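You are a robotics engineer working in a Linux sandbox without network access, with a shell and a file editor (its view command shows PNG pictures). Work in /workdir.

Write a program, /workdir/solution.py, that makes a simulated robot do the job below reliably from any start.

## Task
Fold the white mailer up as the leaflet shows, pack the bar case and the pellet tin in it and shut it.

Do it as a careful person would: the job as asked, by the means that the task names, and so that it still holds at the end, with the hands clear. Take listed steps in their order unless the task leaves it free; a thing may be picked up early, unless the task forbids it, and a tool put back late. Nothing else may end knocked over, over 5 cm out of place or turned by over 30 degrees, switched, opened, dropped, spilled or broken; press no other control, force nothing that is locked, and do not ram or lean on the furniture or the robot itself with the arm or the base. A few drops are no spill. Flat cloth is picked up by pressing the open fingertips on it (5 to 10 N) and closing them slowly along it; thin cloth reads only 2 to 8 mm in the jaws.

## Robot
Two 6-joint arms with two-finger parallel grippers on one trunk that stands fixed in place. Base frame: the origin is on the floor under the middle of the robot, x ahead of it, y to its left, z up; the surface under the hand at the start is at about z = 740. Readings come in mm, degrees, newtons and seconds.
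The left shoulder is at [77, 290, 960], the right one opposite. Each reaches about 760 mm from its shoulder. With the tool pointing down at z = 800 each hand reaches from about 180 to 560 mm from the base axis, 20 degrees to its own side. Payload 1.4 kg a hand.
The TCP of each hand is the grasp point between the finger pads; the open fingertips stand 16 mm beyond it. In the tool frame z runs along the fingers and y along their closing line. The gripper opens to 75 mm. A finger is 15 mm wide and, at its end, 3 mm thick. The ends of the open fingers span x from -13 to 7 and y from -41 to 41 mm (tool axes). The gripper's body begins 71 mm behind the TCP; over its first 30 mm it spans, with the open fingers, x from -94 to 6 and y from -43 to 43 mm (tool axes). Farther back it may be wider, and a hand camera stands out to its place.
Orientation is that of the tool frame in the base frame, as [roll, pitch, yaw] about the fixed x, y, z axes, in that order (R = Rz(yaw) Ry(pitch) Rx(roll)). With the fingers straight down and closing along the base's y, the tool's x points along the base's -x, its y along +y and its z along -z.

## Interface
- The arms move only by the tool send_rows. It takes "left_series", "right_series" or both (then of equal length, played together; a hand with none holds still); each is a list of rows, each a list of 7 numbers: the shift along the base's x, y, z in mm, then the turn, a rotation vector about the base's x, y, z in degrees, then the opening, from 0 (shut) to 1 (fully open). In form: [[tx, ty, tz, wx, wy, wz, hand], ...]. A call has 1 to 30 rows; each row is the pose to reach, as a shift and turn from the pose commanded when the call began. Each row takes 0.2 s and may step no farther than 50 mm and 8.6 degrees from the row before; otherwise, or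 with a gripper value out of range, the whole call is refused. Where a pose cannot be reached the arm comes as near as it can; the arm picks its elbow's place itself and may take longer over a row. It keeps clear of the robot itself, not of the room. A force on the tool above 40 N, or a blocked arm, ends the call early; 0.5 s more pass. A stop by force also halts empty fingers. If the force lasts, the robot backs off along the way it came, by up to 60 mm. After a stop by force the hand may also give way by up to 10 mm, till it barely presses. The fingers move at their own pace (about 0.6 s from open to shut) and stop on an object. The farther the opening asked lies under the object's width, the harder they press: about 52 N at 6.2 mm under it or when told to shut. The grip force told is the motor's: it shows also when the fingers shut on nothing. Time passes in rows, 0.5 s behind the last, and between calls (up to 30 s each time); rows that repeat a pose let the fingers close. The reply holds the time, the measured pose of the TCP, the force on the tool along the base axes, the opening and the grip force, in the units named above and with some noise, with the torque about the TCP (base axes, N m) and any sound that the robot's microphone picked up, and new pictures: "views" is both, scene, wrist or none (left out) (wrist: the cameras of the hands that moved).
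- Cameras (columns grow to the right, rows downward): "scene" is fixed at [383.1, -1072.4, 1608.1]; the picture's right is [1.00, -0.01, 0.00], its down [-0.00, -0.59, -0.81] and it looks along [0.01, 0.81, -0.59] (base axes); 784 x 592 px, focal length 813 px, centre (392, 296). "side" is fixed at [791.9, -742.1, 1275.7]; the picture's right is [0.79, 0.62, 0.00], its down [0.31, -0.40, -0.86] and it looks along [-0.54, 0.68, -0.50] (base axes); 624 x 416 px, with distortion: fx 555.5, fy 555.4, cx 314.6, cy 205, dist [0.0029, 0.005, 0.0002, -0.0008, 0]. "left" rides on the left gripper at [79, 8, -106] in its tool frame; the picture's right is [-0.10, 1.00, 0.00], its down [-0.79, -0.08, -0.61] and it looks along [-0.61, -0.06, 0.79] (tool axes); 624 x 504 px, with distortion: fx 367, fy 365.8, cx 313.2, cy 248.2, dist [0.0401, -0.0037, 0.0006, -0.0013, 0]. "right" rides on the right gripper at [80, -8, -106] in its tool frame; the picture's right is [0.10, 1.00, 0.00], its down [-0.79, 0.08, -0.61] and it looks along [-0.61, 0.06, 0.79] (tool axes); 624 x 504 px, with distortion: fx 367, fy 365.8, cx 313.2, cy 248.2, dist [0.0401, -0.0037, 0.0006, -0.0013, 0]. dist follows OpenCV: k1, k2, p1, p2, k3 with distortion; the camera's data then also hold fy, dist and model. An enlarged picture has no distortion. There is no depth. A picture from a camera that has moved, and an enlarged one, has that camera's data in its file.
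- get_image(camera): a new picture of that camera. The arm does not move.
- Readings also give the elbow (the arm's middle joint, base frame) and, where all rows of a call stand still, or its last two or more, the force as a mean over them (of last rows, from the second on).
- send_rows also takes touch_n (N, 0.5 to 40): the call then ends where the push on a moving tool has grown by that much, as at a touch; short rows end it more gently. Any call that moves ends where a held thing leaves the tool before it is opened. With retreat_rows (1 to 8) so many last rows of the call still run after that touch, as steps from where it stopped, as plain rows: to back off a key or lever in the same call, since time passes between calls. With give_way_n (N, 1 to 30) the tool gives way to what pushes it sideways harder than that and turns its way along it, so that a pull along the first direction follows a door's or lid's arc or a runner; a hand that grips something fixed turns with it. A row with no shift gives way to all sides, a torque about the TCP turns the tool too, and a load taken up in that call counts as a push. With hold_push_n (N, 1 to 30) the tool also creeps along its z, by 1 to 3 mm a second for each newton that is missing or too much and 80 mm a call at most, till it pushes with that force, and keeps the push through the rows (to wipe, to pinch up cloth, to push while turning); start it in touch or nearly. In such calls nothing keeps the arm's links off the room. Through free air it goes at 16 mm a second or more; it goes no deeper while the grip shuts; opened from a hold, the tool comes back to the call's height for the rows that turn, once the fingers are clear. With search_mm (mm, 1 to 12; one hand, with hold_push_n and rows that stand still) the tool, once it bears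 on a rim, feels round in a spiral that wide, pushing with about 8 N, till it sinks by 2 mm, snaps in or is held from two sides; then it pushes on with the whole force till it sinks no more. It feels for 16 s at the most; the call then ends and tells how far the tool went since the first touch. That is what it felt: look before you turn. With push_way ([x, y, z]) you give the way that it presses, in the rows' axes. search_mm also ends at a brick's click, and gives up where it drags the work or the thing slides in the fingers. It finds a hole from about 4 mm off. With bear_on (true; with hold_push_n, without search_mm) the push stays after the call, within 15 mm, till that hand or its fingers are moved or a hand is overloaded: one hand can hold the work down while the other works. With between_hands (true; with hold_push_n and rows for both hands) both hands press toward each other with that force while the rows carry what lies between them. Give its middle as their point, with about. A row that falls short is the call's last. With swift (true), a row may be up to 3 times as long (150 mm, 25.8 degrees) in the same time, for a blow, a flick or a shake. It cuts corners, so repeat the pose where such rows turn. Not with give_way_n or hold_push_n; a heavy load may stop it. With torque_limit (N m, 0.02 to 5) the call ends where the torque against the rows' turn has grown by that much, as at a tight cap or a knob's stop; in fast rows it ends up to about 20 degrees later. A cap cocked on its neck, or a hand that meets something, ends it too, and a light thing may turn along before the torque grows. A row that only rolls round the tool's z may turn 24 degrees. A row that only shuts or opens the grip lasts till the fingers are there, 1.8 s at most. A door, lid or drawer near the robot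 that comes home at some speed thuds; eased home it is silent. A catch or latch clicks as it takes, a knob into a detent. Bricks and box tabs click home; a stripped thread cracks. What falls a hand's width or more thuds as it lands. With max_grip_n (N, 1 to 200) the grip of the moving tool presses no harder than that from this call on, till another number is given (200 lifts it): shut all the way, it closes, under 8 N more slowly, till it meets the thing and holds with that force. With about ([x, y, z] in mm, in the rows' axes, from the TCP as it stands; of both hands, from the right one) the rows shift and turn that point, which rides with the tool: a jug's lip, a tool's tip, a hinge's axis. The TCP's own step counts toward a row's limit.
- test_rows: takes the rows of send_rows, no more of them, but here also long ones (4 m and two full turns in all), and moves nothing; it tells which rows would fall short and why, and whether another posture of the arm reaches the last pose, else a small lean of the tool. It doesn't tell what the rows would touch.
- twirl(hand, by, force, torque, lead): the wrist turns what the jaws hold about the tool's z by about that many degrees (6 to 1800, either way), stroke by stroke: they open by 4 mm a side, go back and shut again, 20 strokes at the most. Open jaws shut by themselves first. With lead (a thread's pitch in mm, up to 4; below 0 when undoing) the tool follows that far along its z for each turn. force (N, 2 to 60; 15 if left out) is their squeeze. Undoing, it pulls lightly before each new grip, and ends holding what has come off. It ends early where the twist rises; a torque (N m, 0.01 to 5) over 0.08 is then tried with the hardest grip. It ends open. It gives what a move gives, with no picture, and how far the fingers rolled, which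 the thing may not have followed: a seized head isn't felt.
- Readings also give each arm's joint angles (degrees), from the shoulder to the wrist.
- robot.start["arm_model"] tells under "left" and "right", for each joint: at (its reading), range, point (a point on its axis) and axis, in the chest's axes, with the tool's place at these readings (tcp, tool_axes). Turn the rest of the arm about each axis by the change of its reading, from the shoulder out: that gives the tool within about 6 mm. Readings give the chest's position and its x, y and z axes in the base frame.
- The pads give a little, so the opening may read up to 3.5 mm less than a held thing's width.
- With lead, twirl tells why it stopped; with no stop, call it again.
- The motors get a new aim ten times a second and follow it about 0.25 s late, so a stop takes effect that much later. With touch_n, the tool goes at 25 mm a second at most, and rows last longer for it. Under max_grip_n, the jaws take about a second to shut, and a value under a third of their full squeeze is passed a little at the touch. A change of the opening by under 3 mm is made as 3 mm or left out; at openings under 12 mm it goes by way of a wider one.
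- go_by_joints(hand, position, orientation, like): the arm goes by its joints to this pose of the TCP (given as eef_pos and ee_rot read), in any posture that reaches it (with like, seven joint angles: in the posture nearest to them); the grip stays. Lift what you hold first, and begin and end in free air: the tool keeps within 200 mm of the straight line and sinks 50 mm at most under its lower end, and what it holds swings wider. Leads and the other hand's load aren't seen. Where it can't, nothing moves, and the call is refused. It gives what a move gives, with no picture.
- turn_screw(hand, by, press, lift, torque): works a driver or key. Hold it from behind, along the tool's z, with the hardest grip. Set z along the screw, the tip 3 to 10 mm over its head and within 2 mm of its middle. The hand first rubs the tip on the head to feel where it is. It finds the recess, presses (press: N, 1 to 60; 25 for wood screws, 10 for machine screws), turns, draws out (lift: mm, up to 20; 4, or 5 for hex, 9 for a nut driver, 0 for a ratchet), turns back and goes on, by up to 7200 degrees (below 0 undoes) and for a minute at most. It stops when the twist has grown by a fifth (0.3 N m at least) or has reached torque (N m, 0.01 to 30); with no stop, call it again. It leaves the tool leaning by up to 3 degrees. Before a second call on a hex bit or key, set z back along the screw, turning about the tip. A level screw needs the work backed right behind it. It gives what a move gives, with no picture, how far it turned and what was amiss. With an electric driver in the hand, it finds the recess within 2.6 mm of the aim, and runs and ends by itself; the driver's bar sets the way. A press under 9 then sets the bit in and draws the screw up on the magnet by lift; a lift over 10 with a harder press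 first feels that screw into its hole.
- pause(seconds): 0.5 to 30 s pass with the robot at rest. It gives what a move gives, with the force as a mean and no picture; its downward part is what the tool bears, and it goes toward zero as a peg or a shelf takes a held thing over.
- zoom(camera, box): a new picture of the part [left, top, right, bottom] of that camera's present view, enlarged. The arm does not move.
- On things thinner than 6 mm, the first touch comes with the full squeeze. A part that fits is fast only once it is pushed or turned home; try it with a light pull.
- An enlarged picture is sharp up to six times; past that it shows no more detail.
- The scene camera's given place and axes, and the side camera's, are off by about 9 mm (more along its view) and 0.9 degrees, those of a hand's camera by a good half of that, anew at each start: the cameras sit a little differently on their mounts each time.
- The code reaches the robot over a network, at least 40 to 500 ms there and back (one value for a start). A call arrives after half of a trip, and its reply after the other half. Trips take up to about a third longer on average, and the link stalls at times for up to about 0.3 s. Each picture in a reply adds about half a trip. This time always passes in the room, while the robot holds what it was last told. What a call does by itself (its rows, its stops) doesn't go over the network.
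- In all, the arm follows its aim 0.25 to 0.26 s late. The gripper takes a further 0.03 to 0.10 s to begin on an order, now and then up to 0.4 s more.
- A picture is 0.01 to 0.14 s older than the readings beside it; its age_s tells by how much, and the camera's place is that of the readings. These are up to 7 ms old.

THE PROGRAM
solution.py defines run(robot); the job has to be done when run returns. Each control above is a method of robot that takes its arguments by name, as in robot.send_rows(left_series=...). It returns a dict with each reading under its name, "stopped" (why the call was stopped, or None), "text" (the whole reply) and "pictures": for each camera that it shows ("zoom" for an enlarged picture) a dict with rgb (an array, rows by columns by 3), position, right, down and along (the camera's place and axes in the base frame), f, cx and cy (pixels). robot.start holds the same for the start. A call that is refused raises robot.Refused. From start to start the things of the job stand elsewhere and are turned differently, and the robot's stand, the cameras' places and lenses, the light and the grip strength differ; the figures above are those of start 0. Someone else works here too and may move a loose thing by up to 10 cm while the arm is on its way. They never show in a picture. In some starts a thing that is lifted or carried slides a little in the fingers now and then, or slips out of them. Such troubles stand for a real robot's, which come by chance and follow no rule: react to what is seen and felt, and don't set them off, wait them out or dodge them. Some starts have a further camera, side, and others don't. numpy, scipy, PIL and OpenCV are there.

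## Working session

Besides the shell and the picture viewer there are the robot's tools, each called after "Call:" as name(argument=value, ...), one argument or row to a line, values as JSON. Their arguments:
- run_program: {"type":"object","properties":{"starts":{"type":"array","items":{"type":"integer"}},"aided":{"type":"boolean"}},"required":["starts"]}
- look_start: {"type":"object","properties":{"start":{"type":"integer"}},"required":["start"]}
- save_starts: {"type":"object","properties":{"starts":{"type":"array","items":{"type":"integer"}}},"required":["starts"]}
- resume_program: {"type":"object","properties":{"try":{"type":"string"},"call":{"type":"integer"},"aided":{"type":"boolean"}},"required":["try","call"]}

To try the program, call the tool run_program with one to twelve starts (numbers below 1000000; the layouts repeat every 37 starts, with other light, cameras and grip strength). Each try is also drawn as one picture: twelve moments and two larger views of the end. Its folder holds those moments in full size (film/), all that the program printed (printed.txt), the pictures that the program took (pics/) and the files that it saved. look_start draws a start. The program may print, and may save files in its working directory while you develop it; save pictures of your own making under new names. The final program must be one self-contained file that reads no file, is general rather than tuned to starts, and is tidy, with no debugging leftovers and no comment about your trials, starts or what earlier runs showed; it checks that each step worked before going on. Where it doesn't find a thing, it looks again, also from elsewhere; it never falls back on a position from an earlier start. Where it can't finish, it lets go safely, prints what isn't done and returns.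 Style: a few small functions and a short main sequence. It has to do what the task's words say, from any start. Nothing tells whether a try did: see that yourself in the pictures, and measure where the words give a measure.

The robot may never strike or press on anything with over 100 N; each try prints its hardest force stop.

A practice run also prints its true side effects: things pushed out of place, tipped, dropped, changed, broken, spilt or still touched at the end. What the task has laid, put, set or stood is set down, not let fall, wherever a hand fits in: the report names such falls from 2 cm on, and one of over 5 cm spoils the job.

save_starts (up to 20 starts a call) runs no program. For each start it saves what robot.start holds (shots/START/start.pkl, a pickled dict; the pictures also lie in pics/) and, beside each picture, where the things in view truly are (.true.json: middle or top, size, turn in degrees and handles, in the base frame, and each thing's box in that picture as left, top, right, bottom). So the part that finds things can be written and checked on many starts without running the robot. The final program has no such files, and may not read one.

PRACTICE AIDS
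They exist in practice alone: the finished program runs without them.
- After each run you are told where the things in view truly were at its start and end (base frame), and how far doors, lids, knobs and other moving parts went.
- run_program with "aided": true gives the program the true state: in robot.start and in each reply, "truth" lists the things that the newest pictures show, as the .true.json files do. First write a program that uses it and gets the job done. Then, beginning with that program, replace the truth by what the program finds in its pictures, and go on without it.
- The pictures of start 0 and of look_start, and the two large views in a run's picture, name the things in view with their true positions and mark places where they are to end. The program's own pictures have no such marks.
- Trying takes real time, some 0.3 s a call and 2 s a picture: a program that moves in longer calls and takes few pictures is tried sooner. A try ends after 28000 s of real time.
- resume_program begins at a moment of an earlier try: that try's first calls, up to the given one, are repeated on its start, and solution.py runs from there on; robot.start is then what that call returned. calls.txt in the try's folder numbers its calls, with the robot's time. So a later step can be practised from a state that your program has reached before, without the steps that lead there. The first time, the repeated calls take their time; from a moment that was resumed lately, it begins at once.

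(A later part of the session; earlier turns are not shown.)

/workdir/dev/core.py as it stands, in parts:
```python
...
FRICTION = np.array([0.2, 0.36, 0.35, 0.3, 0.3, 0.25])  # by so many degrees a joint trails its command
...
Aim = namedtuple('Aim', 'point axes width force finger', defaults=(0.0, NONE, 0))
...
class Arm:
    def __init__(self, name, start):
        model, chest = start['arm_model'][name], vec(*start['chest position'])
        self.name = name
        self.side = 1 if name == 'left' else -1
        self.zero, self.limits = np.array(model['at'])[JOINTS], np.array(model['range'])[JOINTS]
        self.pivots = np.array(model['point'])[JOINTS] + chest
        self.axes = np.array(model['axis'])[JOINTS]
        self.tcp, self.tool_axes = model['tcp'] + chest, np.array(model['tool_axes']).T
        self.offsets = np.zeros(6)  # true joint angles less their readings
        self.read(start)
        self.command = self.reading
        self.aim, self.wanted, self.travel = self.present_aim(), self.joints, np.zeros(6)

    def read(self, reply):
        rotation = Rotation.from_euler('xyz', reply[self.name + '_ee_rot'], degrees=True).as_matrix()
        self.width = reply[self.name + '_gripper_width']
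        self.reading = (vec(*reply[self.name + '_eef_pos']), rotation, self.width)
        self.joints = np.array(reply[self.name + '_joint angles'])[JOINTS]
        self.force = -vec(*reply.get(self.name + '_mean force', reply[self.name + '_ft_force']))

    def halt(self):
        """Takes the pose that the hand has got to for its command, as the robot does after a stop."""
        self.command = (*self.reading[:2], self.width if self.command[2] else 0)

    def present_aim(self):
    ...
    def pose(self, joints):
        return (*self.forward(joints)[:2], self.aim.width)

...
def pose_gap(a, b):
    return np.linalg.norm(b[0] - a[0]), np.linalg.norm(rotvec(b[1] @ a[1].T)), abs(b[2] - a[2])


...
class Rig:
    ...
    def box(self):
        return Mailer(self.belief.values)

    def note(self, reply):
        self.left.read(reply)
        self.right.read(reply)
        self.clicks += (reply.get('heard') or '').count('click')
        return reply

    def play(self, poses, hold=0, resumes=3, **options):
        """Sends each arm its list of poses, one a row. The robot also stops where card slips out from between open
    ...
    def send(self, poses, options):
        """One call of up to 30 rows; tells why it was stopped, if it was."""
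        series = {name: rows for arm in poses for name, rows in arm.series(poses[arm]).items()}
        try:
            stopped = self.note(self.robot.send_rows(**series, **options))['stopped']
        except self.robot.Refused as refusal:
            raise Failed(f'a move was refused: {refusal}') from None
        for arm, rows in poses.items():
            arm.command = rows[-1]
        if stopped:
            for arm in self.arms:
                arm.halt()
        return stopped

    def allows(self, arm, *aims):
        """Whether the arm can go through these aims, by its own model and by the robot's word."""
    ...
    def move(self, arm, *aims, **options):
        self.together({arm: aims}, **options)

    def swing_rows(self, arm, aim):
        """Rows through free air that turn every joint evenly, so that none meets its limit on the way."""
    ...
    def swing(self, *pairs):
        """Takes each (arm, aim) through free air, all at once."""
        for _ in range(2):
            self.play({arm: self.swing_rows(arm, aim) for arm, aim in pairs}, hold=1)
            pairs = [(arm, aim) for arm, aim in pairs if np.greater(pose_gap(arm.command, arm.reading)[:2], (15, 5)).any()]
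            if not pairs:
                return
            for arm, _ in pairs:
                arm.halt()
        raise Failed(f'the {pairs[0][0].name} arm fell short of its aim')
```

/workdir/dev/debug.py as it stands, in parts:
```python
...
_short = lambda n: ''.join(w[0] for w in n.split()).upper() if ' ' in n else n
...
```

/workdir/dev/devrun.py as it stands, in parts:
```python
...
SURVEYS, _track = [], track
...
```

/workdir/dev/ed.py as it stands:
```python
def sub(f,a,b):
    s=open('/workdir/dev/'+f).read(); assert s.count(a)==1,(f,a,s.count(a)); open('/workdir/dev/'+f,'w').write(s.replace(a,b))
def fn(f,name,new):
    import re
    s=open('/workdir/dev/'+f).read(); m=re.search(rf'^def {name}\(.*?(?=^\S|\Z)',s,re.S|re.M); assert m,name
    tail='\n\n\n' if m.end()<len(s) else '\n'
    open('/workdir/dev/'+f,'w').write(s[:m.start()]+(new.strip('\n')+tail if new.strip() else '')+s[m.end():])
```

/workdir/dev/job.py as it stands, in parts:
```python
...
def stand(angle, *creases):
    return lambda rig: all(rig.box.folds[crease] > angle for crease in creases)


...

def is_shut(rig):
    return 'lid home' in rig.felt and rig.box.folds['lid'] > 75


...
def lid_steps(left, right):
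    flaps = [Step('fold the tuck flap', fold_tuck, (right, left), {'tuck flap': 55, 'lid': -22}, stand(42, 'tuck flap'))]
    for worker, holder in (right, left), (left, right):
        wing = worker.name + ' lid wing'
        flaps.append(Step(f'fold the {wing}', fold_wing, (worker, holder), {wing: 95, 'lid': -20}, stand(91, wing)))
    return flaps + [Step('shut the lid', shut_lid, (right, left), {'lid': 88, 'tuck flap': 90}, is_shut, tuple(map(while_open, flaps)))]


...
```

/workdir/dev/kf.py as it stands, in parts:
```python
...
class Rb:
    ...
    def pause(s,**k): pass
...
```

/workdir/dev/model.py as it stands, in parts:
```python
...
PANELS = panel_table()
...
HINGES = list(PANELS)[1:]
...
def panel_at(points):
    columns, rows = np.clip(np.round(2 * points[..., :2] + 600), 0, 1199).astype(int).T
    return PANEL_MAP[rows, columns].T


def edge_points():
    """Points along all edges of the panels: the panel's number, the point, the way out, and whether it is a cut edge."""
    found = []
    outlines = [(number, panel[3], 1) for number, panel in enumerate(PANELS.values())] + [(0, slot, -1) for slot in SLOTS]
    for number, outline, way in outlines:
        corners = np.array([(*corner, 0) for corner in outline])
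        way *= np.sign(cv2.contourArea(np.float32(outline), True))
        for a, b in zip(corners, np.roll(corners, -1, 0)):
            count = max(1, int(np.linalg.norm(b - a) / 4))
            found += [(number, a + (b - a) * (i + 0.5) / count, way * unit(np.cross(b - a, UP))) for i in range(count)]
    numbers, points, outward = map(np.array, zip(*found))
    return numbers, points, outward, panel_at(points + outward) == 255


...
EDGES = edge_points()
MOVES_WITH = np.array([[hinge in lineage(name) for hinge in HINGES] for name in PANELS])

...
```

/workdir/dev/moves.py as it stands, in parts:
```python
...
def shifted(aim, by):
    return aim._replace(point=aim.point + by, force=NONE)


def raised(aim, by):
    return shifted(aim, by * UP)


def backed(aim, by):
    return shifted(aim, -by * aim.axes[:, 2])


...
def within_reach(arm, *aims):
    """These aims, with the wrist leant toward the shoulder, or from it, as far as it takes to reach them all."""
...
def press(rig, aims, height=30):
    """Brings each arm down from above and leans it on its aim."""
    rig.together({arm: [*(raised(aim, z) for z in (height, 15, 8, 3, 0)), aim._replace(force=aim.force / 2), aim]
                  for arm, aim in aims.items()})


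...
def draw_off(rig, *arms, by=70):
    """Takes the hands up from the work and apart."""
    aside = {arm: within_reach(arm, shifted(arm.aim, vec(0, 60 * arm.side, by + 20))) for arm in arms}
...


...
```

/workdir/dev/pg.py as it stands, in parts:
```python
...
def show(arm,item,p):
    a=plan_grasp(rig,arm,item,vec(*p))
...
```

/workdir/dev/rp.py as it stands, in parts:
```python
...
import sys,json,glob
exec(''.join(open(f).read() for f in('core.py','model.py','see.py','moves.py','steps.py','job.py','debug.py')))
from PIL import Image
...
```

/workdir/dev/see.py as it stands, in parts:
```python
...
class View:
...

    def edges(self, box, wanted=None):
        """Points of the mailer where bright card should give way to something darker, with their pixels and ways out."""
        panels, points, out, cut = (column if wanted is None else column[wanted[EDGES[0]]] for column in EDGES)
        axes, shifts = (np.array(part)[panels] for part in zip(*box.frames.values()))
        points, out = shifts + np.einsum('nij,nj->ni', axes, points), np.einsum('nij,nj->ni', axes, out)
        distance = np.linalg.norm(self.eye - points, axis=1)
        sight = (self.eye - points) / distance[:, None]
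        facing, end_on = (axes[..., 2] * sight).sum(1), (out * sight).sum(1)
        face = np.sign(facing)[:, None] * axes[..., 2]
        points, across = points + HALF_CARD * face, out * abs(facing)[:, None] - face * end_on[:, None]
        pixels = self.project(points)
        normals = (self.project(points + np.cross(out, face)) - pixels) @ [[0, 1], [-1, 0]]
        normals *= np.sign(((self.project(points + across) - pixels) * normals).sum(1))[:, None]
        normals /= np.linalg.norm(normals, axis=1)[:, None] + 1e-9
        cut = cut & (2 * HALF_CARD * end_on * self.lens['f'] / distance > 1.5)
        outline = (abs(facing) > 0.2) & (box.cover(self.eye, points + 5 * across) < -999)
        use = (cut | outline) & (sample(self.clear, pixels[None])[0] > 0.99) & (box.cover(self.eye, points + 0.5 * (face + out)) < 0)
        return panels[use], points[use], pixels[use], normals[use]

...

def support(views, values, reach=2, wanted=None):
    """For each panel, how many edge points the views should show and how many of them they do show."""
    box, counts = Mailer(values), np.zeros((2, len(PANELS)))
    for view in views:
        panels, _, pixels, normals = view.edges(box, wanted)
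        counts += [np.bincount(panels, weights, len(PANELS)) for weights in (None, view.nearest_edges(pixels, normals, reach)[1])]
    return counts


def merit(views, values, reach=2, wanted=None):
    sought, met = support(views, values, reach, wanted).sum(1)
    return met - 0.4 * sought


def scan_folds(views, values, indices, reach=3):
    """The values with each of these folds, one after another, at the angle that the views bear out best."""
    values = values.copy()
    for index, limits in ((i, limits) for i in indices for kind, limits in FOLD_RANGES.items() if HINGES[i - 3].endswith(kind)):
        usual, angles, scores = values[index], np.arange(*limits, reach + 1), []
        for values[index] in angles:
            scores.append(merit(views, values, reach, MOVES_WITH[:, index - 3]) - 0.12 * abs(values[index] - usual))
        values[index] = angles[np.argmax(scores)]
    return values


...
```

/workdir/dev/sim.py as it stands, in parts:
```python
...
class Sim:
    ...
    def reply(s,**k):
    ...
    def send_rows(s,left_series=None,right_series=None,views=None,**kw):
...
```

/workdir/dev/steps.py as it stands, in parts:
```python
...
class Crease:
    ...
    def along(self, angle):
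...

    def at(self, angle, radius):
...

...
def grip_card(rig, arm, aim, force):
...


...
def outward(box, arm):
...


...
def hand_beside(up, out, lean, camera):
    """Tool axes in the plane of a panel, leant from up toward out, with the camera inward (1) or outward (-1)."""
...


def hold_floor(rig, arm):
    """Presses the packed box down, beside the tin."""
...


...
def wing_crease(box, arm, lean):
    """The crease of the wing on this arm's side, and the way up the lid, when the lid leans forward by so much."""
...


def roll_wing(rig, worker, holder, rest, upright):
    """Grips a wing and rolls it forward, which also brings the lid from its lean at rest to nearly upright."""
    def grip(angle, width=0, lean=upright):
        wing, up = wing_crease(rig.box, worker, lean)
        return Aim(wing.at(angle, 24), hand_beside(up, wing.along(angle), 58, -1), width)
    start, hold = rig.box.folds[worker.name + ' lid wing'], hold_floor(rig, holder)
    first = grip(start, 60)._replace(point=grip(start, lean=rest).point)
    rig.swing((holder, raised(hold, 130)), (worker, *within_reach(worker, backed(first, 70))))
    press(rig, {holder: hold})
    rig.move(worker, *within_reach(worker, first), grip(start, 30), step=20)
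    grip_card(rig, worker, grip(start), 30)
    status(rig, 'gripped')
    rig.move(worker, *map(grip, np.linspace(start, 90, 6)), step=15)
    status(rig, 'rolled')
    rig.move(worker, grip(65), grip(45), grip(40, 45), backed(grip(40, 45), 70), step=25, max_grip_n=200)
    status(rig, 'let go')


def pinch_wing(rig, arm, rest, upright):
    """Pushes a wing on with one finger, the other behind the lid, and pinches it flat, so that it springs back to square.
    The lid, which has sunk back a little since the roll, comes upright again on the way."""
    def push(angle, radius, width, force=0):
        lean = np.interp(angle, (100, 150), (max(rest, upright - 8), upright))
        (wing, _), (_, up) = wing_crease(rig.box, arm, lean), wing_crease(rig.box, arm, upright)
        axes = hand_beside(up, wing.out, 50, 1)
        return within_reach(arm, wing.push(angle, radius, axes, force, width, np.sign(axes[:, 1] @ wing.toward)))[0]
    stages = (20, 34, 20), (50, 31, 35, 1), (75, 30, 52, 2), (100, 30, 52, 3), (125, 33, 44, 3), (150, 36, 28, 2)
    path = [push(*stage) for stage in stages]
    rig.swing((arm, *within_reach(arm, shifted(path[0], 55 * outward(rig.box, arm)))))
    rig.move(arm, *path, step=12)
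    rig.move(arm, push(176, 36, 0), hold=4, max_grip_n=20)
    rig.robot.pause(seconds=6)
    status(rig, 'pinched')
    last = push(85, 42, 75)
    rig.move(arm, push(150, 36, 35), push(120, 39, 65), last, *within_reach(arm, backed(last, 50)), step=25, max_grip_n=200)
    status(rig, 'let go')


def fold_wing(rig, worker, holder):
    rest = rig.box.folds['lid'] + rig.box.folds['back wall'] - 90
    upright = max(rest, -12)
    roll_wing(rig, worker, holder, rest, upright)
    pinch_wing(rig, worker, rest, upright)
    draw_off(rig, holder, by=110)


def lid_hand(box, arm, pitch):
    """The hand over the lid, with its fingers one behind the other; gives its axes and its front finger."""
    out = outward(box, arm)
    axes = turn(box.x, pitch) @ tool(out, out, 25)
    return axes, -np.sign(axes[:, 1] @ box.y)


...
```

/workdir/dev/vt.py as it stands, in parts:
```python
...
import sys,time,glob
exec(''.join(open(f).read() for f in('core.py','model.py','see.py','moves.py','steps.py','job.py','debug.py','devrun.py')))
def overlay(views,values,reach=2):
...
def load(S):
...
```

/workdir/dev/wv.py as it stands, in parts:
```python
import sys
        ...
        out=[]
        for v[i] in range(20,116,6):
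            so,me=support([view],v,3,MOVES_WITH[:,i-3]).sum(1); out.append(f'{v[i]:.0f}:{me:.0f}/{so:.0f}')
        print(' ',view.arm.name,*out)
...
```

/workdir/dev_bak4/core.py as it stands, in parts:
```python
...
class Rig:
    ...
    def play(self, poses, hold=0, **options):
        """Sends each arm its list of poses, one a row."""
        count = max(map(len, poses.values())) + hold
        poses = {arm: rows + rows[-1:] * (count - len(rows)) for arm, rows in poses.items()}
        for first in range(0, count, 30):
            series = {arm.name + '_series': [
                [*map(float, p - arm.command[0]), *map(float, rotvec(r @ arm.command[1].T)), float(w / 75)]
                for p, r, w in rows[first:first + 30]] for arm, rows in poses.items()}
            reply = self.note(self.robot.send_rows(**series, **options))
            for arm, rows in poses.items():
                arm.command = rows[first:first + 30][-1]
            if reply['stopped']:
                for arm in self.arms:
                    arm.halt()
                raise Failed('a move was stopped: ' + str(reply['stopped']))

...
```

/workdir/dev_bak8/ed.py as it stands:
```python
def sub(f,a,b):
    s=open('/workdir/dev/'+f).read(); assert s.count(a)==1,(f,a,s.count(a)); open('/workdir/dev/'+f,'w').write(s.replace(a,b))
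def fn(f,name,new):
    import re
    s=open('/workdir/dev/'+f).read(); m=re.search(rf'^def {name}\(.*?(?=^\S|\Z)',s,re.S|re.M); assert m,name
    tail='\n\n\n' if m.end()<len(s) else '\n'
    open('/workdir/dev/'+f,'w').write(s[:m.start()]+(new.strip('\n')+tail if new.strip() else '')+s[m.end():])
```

View /workdir/pics/wv.png

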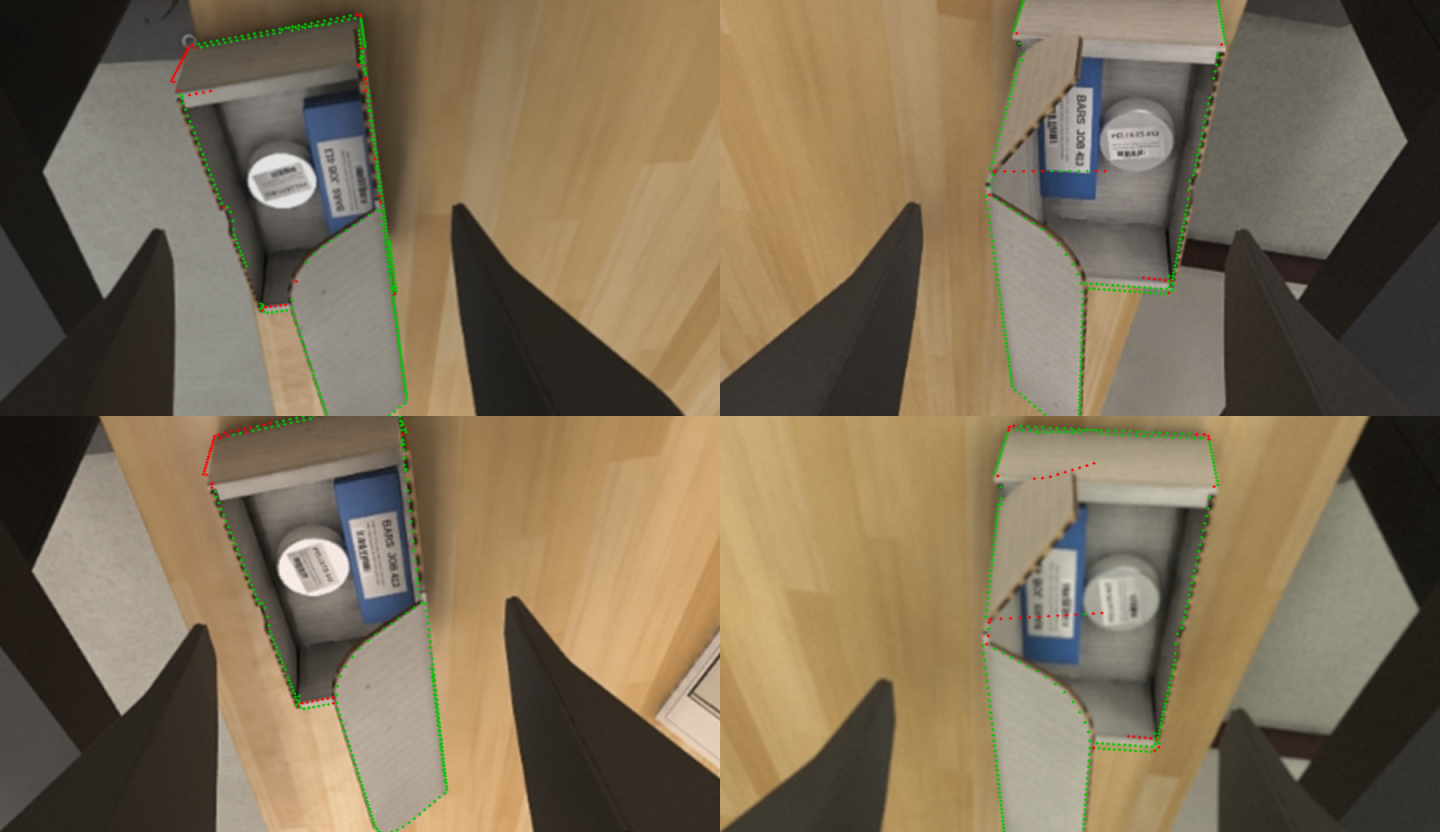

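```bash
cd /workdir/dev; export OMP_NUM_THREADS=1; cat > reg.py <<'E'
"""reg.py srcdir glob... : replays recorded surveys and lists the gross errors"""
import sys,glob,os,time
os.chdir(sys.argv[1]); exec(open('/workdir/dev/vt.py').read().split("if __name__")[0])
status=lambda r,t,s=True:None
n=0; errs=[]; rat=[]
for f in sorted(sum((glob.glob(f'/workdir/runs/{g}*/log.pkl') for g in sys.argv[2:]),[])):
    for S in pickle.load(open(f,'rb'))[2]:
        if len(S['views'])<2 or not S['args'][0]: continue
        rig,views=load(S); ex=S['args'][0]; ok=_track(rig,views,*S['args']) or 2*_track(rig,views,ex,40,90); F=rig.box.folds; n+=1
        so,me=support(views,rig.belief.values).sum(1); rat.append(me/so)
        bad=[f'{_short(k)}{F[k]:.0f}/{v:.0f}' for k,v in S['truth'].items() if abs(F[k]-v)>9 and 'top' not in k and 'inner' not in k and (k in ex or abs(F[k]-v)>15)]
        errs+=[abs(F[k]-v) for k,v in S['truth'].items() if k in ex and 'top' not in k and 'inner' not in k]
        if bad or ok!=1: print(f[14:-8],S['n'],int(ok),*bad,flush=True)
print(n,'surveys; error pcts',np.percentile(errs,(50,90,99)).round(1),'ratio',np.percentile(rat,(0,2,10,50)).round(2))
E
cat > /tmp/e.py <<'E'
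import sys; sys.path.insert(0,'/workdir/dev')
from ed import *
sub('model.py','''    """Points along all edges of the panels: the panel's number, the point, the way out, and whether it is a cut edge."""''',
'''    """Points along all edges of the panels: the panel's number, the point, the way out, and the number of the panel beyond."""''')
sub('model.py','panel_at(points + outward) == 255','panel_at(points + outward)')
sub('model.py','''MOVES_WITH = ''','''OFF_CREASE = EDGES[3] != np.array([-1] + [list(PANELS).index(PANELS[name][0]) for name in HINGES])[EDGES[0]]
MOVES_WITH = ''')
sub('see.py','def edges(self, box, wanted=None):','def edges(self, box, wanted=slice(None)):')
sub('see.py','panels, points, out, cut = (column if wanted is None else column[wanted[EDGES[0]]] for column in EDGES)','panels, points, out, beyond = (column[wanted] for column in EDGES)')
sub('see.py','cut = cut & (','cut = (beyond == 255) & (')
sub('see.py','''def support(views, values, reach=2, wanted=None):
    """For each panel, how many edge points the views should show and how many of them they do show."""''','''def support(views, values, reach=2, wanted=True):
    """For each panel, how many edge points the views should show and how many of them they do show. Its own crease
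    does not count, as that stays where it is at any angle."""''')
sub('see.py','view.edges(box, wanted)','view.edges(box, OFF_CREASE & wanted)')
sub('see.py','def merit(views, values, reach=2, wanted=None):','def merit(views, values, reach=2, wanted=True):')
sub('see.py','MOVES_WITH[:, index - 3])','MOVES_WITH[EDGES[0], index - 3])')
E
python3 /tmp/e.py; (time python3 reg.py /workdir/dev 043 036 > /tmp/reg_new.txt 2>&1) 2> /tmp/t1 & python3 reg.py /workdir/dev_bak8 043 036 > /tmp/reg_old.txt 2>&1; wait; echo OLD; cat /tmp/reg_old.txt; echo NEW; cat /tmp/reg_new.txt /tmp/t1
```

```text
OLD
036_start10 291 1 TF102/88
036_start13 280 1 TF118/88
036_start21 79 1 RFE28/-16
036_start21 99 1 RFE27/-16 FW66/80
036_start21 297 1 TF109/88
036_start29 279 1 TF103/88
036_start31 285 1 TF104/88
036_start34 301 1 TF111/88
036_start35 281 1 TF111/88
036_start36 289 1 TF107/88
036_start6 91 2
036_start6 106 2
043_start148 284 1 LFE107/90
043_start148 301 1 TF122/88 LFE106/90
043_start151 260 1 RLW102/43
043_start151 275 1 RLW103/43
043_start151 286 1 RLW102/41
043_start164 282 1 TF122/88
043_start166 100 1 LFE4/-13 FW66/78 RFE3/-13
043_start166 266 1 RLW101/43
043_start166 278 2
043_start167 288 1 TF108/88
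043_start171 324 1 TF122/88
043_start174 122 1 FW66/78
043_start174 306 2
209 surveys; error pcts [ 0.8  3.3 26.6] ratio [0.73 0.78 0.83 0.89]
NEW
036_start21 79 1 RFE28/-16
036_start21 99 1 RFE27/-16 FW66/80
036_start36 289 1 LFE37/90
036_start6 91 2
036_start6 106 2
036_start6 124 1 FW65/76 LFE4/-14
036_start6 142 1 FW64/76 RFE2/-13 LFE4/-14
043_start148 301 1 LFE107/90
043_start151 275 1 RLW103/43
043_start151 286 1 RLW101/41
043_start166 100 1 LFE4/-13 FW66/78 RFE3/-13
043_start166 266 1 RLW8/43
043_start166 278 2
043_start174 122 1 FW66/78
043_start174 291 1 RLW1/43
043_start174 306 2
043_start174 321 1 RLW50/66
043_start180 299 1 TF76/88
209 surveys; error pcts [ 0.8  3.  12.3] ratio [0.71 0.77 0.83 0.89]

real	8m26.257s
user	8m19.588s
sys	0m0.155s
```

```bash
cd /workdir/dev; export OMP_NUM_THREADS=1; sed -i 's/MOVES_WITH\[:,i-3\]/MOVES_WITH[EDGES[0],i-3]/; s/range(20,116,6)/range(2,116,6)/' wv.py; python3 wv.py 043_start166:266:R 043_start174:291:R 043_start174:321:R
```

```text
043_start166:266:R belief 8.0 4.0 truth 43.3 3.4
  left 2:0/0 8:0/0 14:0/0 20:0/0 26:0/0 32:0/0 38:0/0 44:0/0 50:0/0 56:0/0 62:0/0 68:0/0 74:0/0 80:0/0 86:0/0 92:0/0 98:0/0 104:0/0 110:0/0
  right 2:6/21 8:20/21 14:0/21 20:0/21 26:0/21 32:0/19 38:4/17 44:13/14 50:9/14 56:9/14 62:5/14 68:3/13 74:2/13 80:2/13 86:2/13 92:0/13 98:0/14 104:1/13 110:1/13
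043_start174:291:R belief 1.0 -6.0 truth 42.9 -4.4
  left 2:0/0 8:0/0 14:0/0 20:0/0 26:0/0 32:0/0 38:10/10 44:4/15 50:2/18 56:1/19 62:1/21 68:1/22 74:1/23 80:1/23 86:0/23 92:0/22 98:0/21 104:0/20 110:0/18
  right 2:21/21 8:1/21 14:0/21 20:0/21 26:1/21 32:3/19 38:8/16 44:12/13 50:8/13 56:5/13 62:4/13 68:4/13 74:2/13 80:2/13 86:1/13 92:2/13 98:4/13 104:1/13 110:0/13
043_start174:321:R belief 50.0 -13.0 truth 66.1 -12.2
  left 2:0/0 8:0/0 14:0/0 20:0/0 26:0/0 32:0/0 38:0/0 44:0/0 50:0/0 56:9/9 62:9/11 68:12/13 74:11/14 80:8/14 86:5/14 92:4/14 98:4/14 104:4/14 110:2/12
  right 2:0/35 8:0/35 14:0/33 20:0/32 26:1/31 32:1/29 38:3/26 44:6/21 50:21/21 56:0/21 62:0/21 68:19/21 74:8/22 80:3/17 86:2/16 92:1/16 98:0/16 104:0/7 110:0/7
```

View /workdir/pics/wv.png

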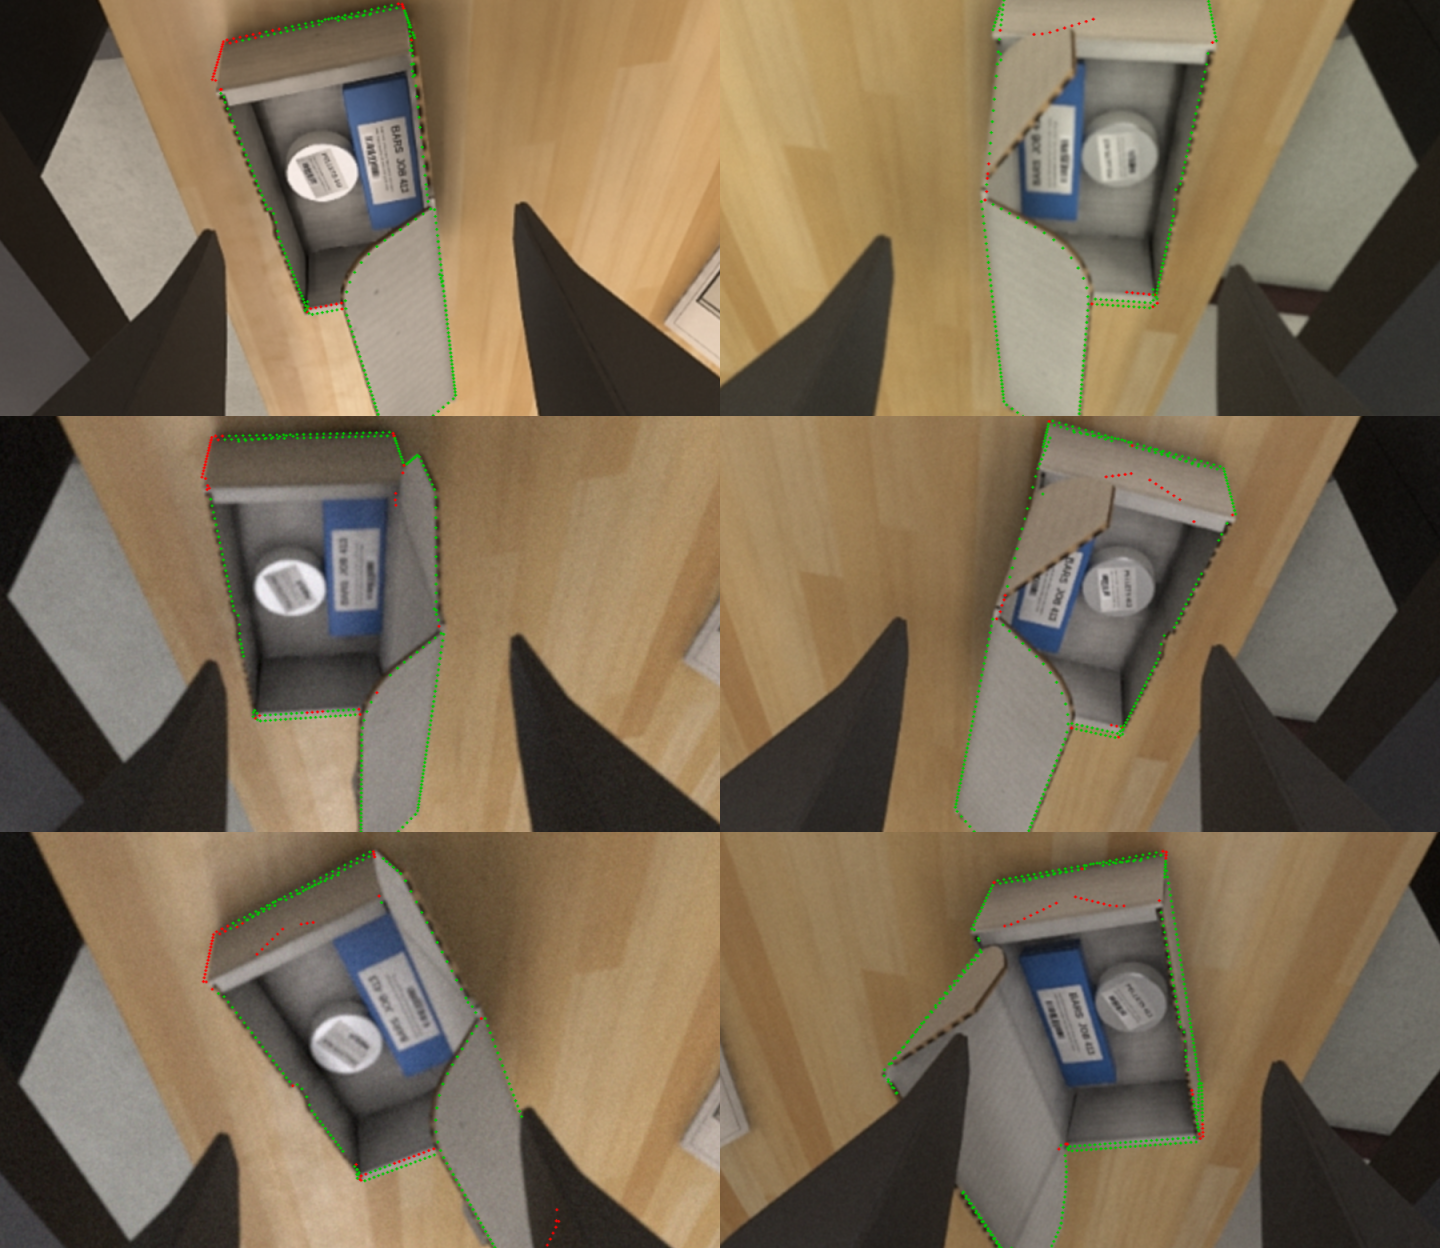

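```bash
cd /workdir/dev; cp ../dev_bak8/{model,see}.py .; cat > /tmp/e.py <<'E'
import sys; sys.path.insert(0,'/workdir/dev')
from ed import *
fn('steps.py','roll_wing','''def roll_wing(rig, arm, rest, upright):
    """Grips a wing and rolls it forward, which also brings the lid from its lean at rest to nearly upright."""
    def grip(angle, width=0, lean=upright):
        wing, up = wing_crease(rig.box, arm, lean)
        return Aim(wing.at(angle, 24), hand_beside(up, wing.along(angle), 58, -1), width)
    start = rig.box.folds[arm.name + ' lid wing']
    first = grip(start, 60)._replace(point=grip(start, lean=rest).point)
    rig.swing((arm, *within_reach(arm, backed(first, 70))))
    rig.move(arm, *within_reach(arm, first), grip(start, 30), step=20)
    grip_card(rig, arm, grip(start), 30)
    status(rig, 'gripped')
    rig.move(arm, *map(grip, np.linspace(start, 90, 6)), step=15)
    status(rig, 'rolled')
    rig.move(arm, grip(65), grip(45), grip(40, 45), backed(grip(40, 45), 70), step=25, max_grip_n=200)
    status(rig, 'let go')
''')
fn('steps.py','pinch_wing','''def pinch_wing(rig, arm, rest, upright):
    """Pushes a wing on with one finger, the other behind the lid, and pinches it flat, so that it springs back to square.
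    Tells whether the fingers felt both layers of card."""
    def push(angle, width, force=0):
        wing, up = wing_crease(rig.box, arm, np.interp(angle, (100, 150), (rest, upright)))
        axes = hand_beside(wing_crease(rig.box, arm, upright)[1], wing.out, 50, 1)
        return within_reach(arm, wing.push(angle, 36, axes, force, width, np.sign(axes[:, 1] @ wing.toward)))[0]
    path = [push(*stage) for stage in ((15, 20), (50, 35, 1), (75, 55, 2), (100, 55, 3), (125, 45, 3), (150, 28, 2))]
    rig.swing((arm, *within_reach(arm, shifted(path[0], 55 * outward(rig.box, arm)))))
    rig.move(arm, *path, step=12)
    rig.move(arm, push(176, 0), hold=4, max_grip_n=20)
    rig.robot.pause(seconds=6)
    status(rig, 'pinched')
    caught, last = arm.width > 4.2, push(85, 75)
    rig.move(arm, push(150, 35), push(120, 65), last, *within_reach(arm, backed(last, 50)), step=25, max_grip_n=200)
    status(rig, 'let go')
    return caught
''')
fn('steps.py','fold_wing','''def fold_wing(rig, worker, holder):
    wing, hold = worker.name + ' lid wing', hold_floor(rig, holder)
    rest = rig.box.folds['lid'] + rig.box.folds['back wall'] - 90
    upright = max(rest, -12)
    rig.felt.discard(wing + ' pinched')
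    rig.swing((holder, raised(hold, 130)))
    press(rig, {holder: hold})
    if rig.box.folds[wing] < 38:
        roll_wing(rig, worker, rest, upright)
        rest = min(upright, rest + 11)
    if pinch_wing(rig, worker, rest, upright):
        rig.felt.add(wing + ' pinched')
    draw_off(rig, holder, by=110)
''')
sub('steps.py','''        wing, up = wing_crease(rig.box, arm, np.interp(angle, (100, 150), (rest, upright)))
        axes = hand_beside(wing_crease(rig.box, arm, upright)[1], wing.out, 50, 1)''','''        (wing, _), (_, up) = (wing_crease(rig.box, arm, lean) for lean in (np.interp(angle, (100, 150), (rest, upright)), upright))
        axes = hand_beside(up, wing.out, 50, 1)''')
sub('job.py','''def is_shut(rig):''','''def wing_folded(wing):
    return lambda rig: wing + ' pinched' in rig.felt and rig.box.folds[wing] > 91


def is_shut(rig):''')
sub('job.py','stand(91, wing)','wing_folded(wing)')
sub('core.py','''        self.command = self.reading
''','''        self.command, self.adrift = self.reading, False  # adrift: the robot's own command may lie some mm from this one
''')
sub('core.py','''        self.command = (*self.reading[:2], self.width if self.command[2] else 0)
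''','''        self.command, self.adrift = (*self.reading[:2], self.width if self.command[2] else 0), True

    def settle(self):
        """Works out the robot's own command from where the hand has come to rest in free air."""
        self.command, self.adrift = self.pose(self.joints + self.travel * FRICTION), False
''')
sub('core.py','''            stopped = self.note(self.robot.send_rows(**series, **options))['stopped']
''','''            reply = self.note(self.robot.send_rows(**series, **options))
''')
sub('core.py','''            arm.command = rows[-1]
        if stopped:
            for arm in self.arms:
                arm.halt()
        return stopped
''','''            arm.command = rows[-1]
            arm.adrift |= f'{arm.name} hand out of reach' in reply['text']
        if reply['stopped']:
            for arm in self.arms:
                arm.halt()
        return reply['stopped']
''')
sub('core.py','''        for _ in range(2):
            self.play({arm: self.swing_rows(arm, aim) for arm, aim in pairs}, hold=1)
            pairs = [(arm, aim) for arm, aim in pairs if np.greater(pose_gap(arm.command, arm.reading)[:2], (15, 5)).any()]
            if not pairs:
                return
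            for arm, _ in pairs:
                arm.halt()
''','''        for _ in range(2):
            self.play({arm: self.swing_rows(arm, aim) for arm, aim in pairs}, hold=1)
            short = [(arm, aim) for arm, aim in pairs if np.greater(pose_gap(arm.command, arm.reading)[:2], (15, 5)).any()]
            for arm, aim in pairs:
                if arm.adrift or (arm, aim) in short:
                    arm.settle()
            if not (pairs := short):
                return
''')
E
python3 /tmp/e.py; sed -n '/def swing(self/,$p' core.py
```

```text
    def swing(self, *pairs):
        """Takes each (arm, aim) through free air, all at once."""
        for _ in range(2):
            self.play({arm: self.swing_rows(arm, aim) for arm, aim in pairs}, hold=1)
            short = [(arm, aim) for arm, aim in pairs if np.greater(pose_gap(arm.command, arm.reading)[:2], (15, 5)).any()]
            for arm, aim in pairs:
                if arm.adrift or (arm, aim) in short:
                    arm.settle()
            if not (pairs := short):
                return
        raise Failed(f'the {pairs[0][0].name} arm fell short of its aim')
```

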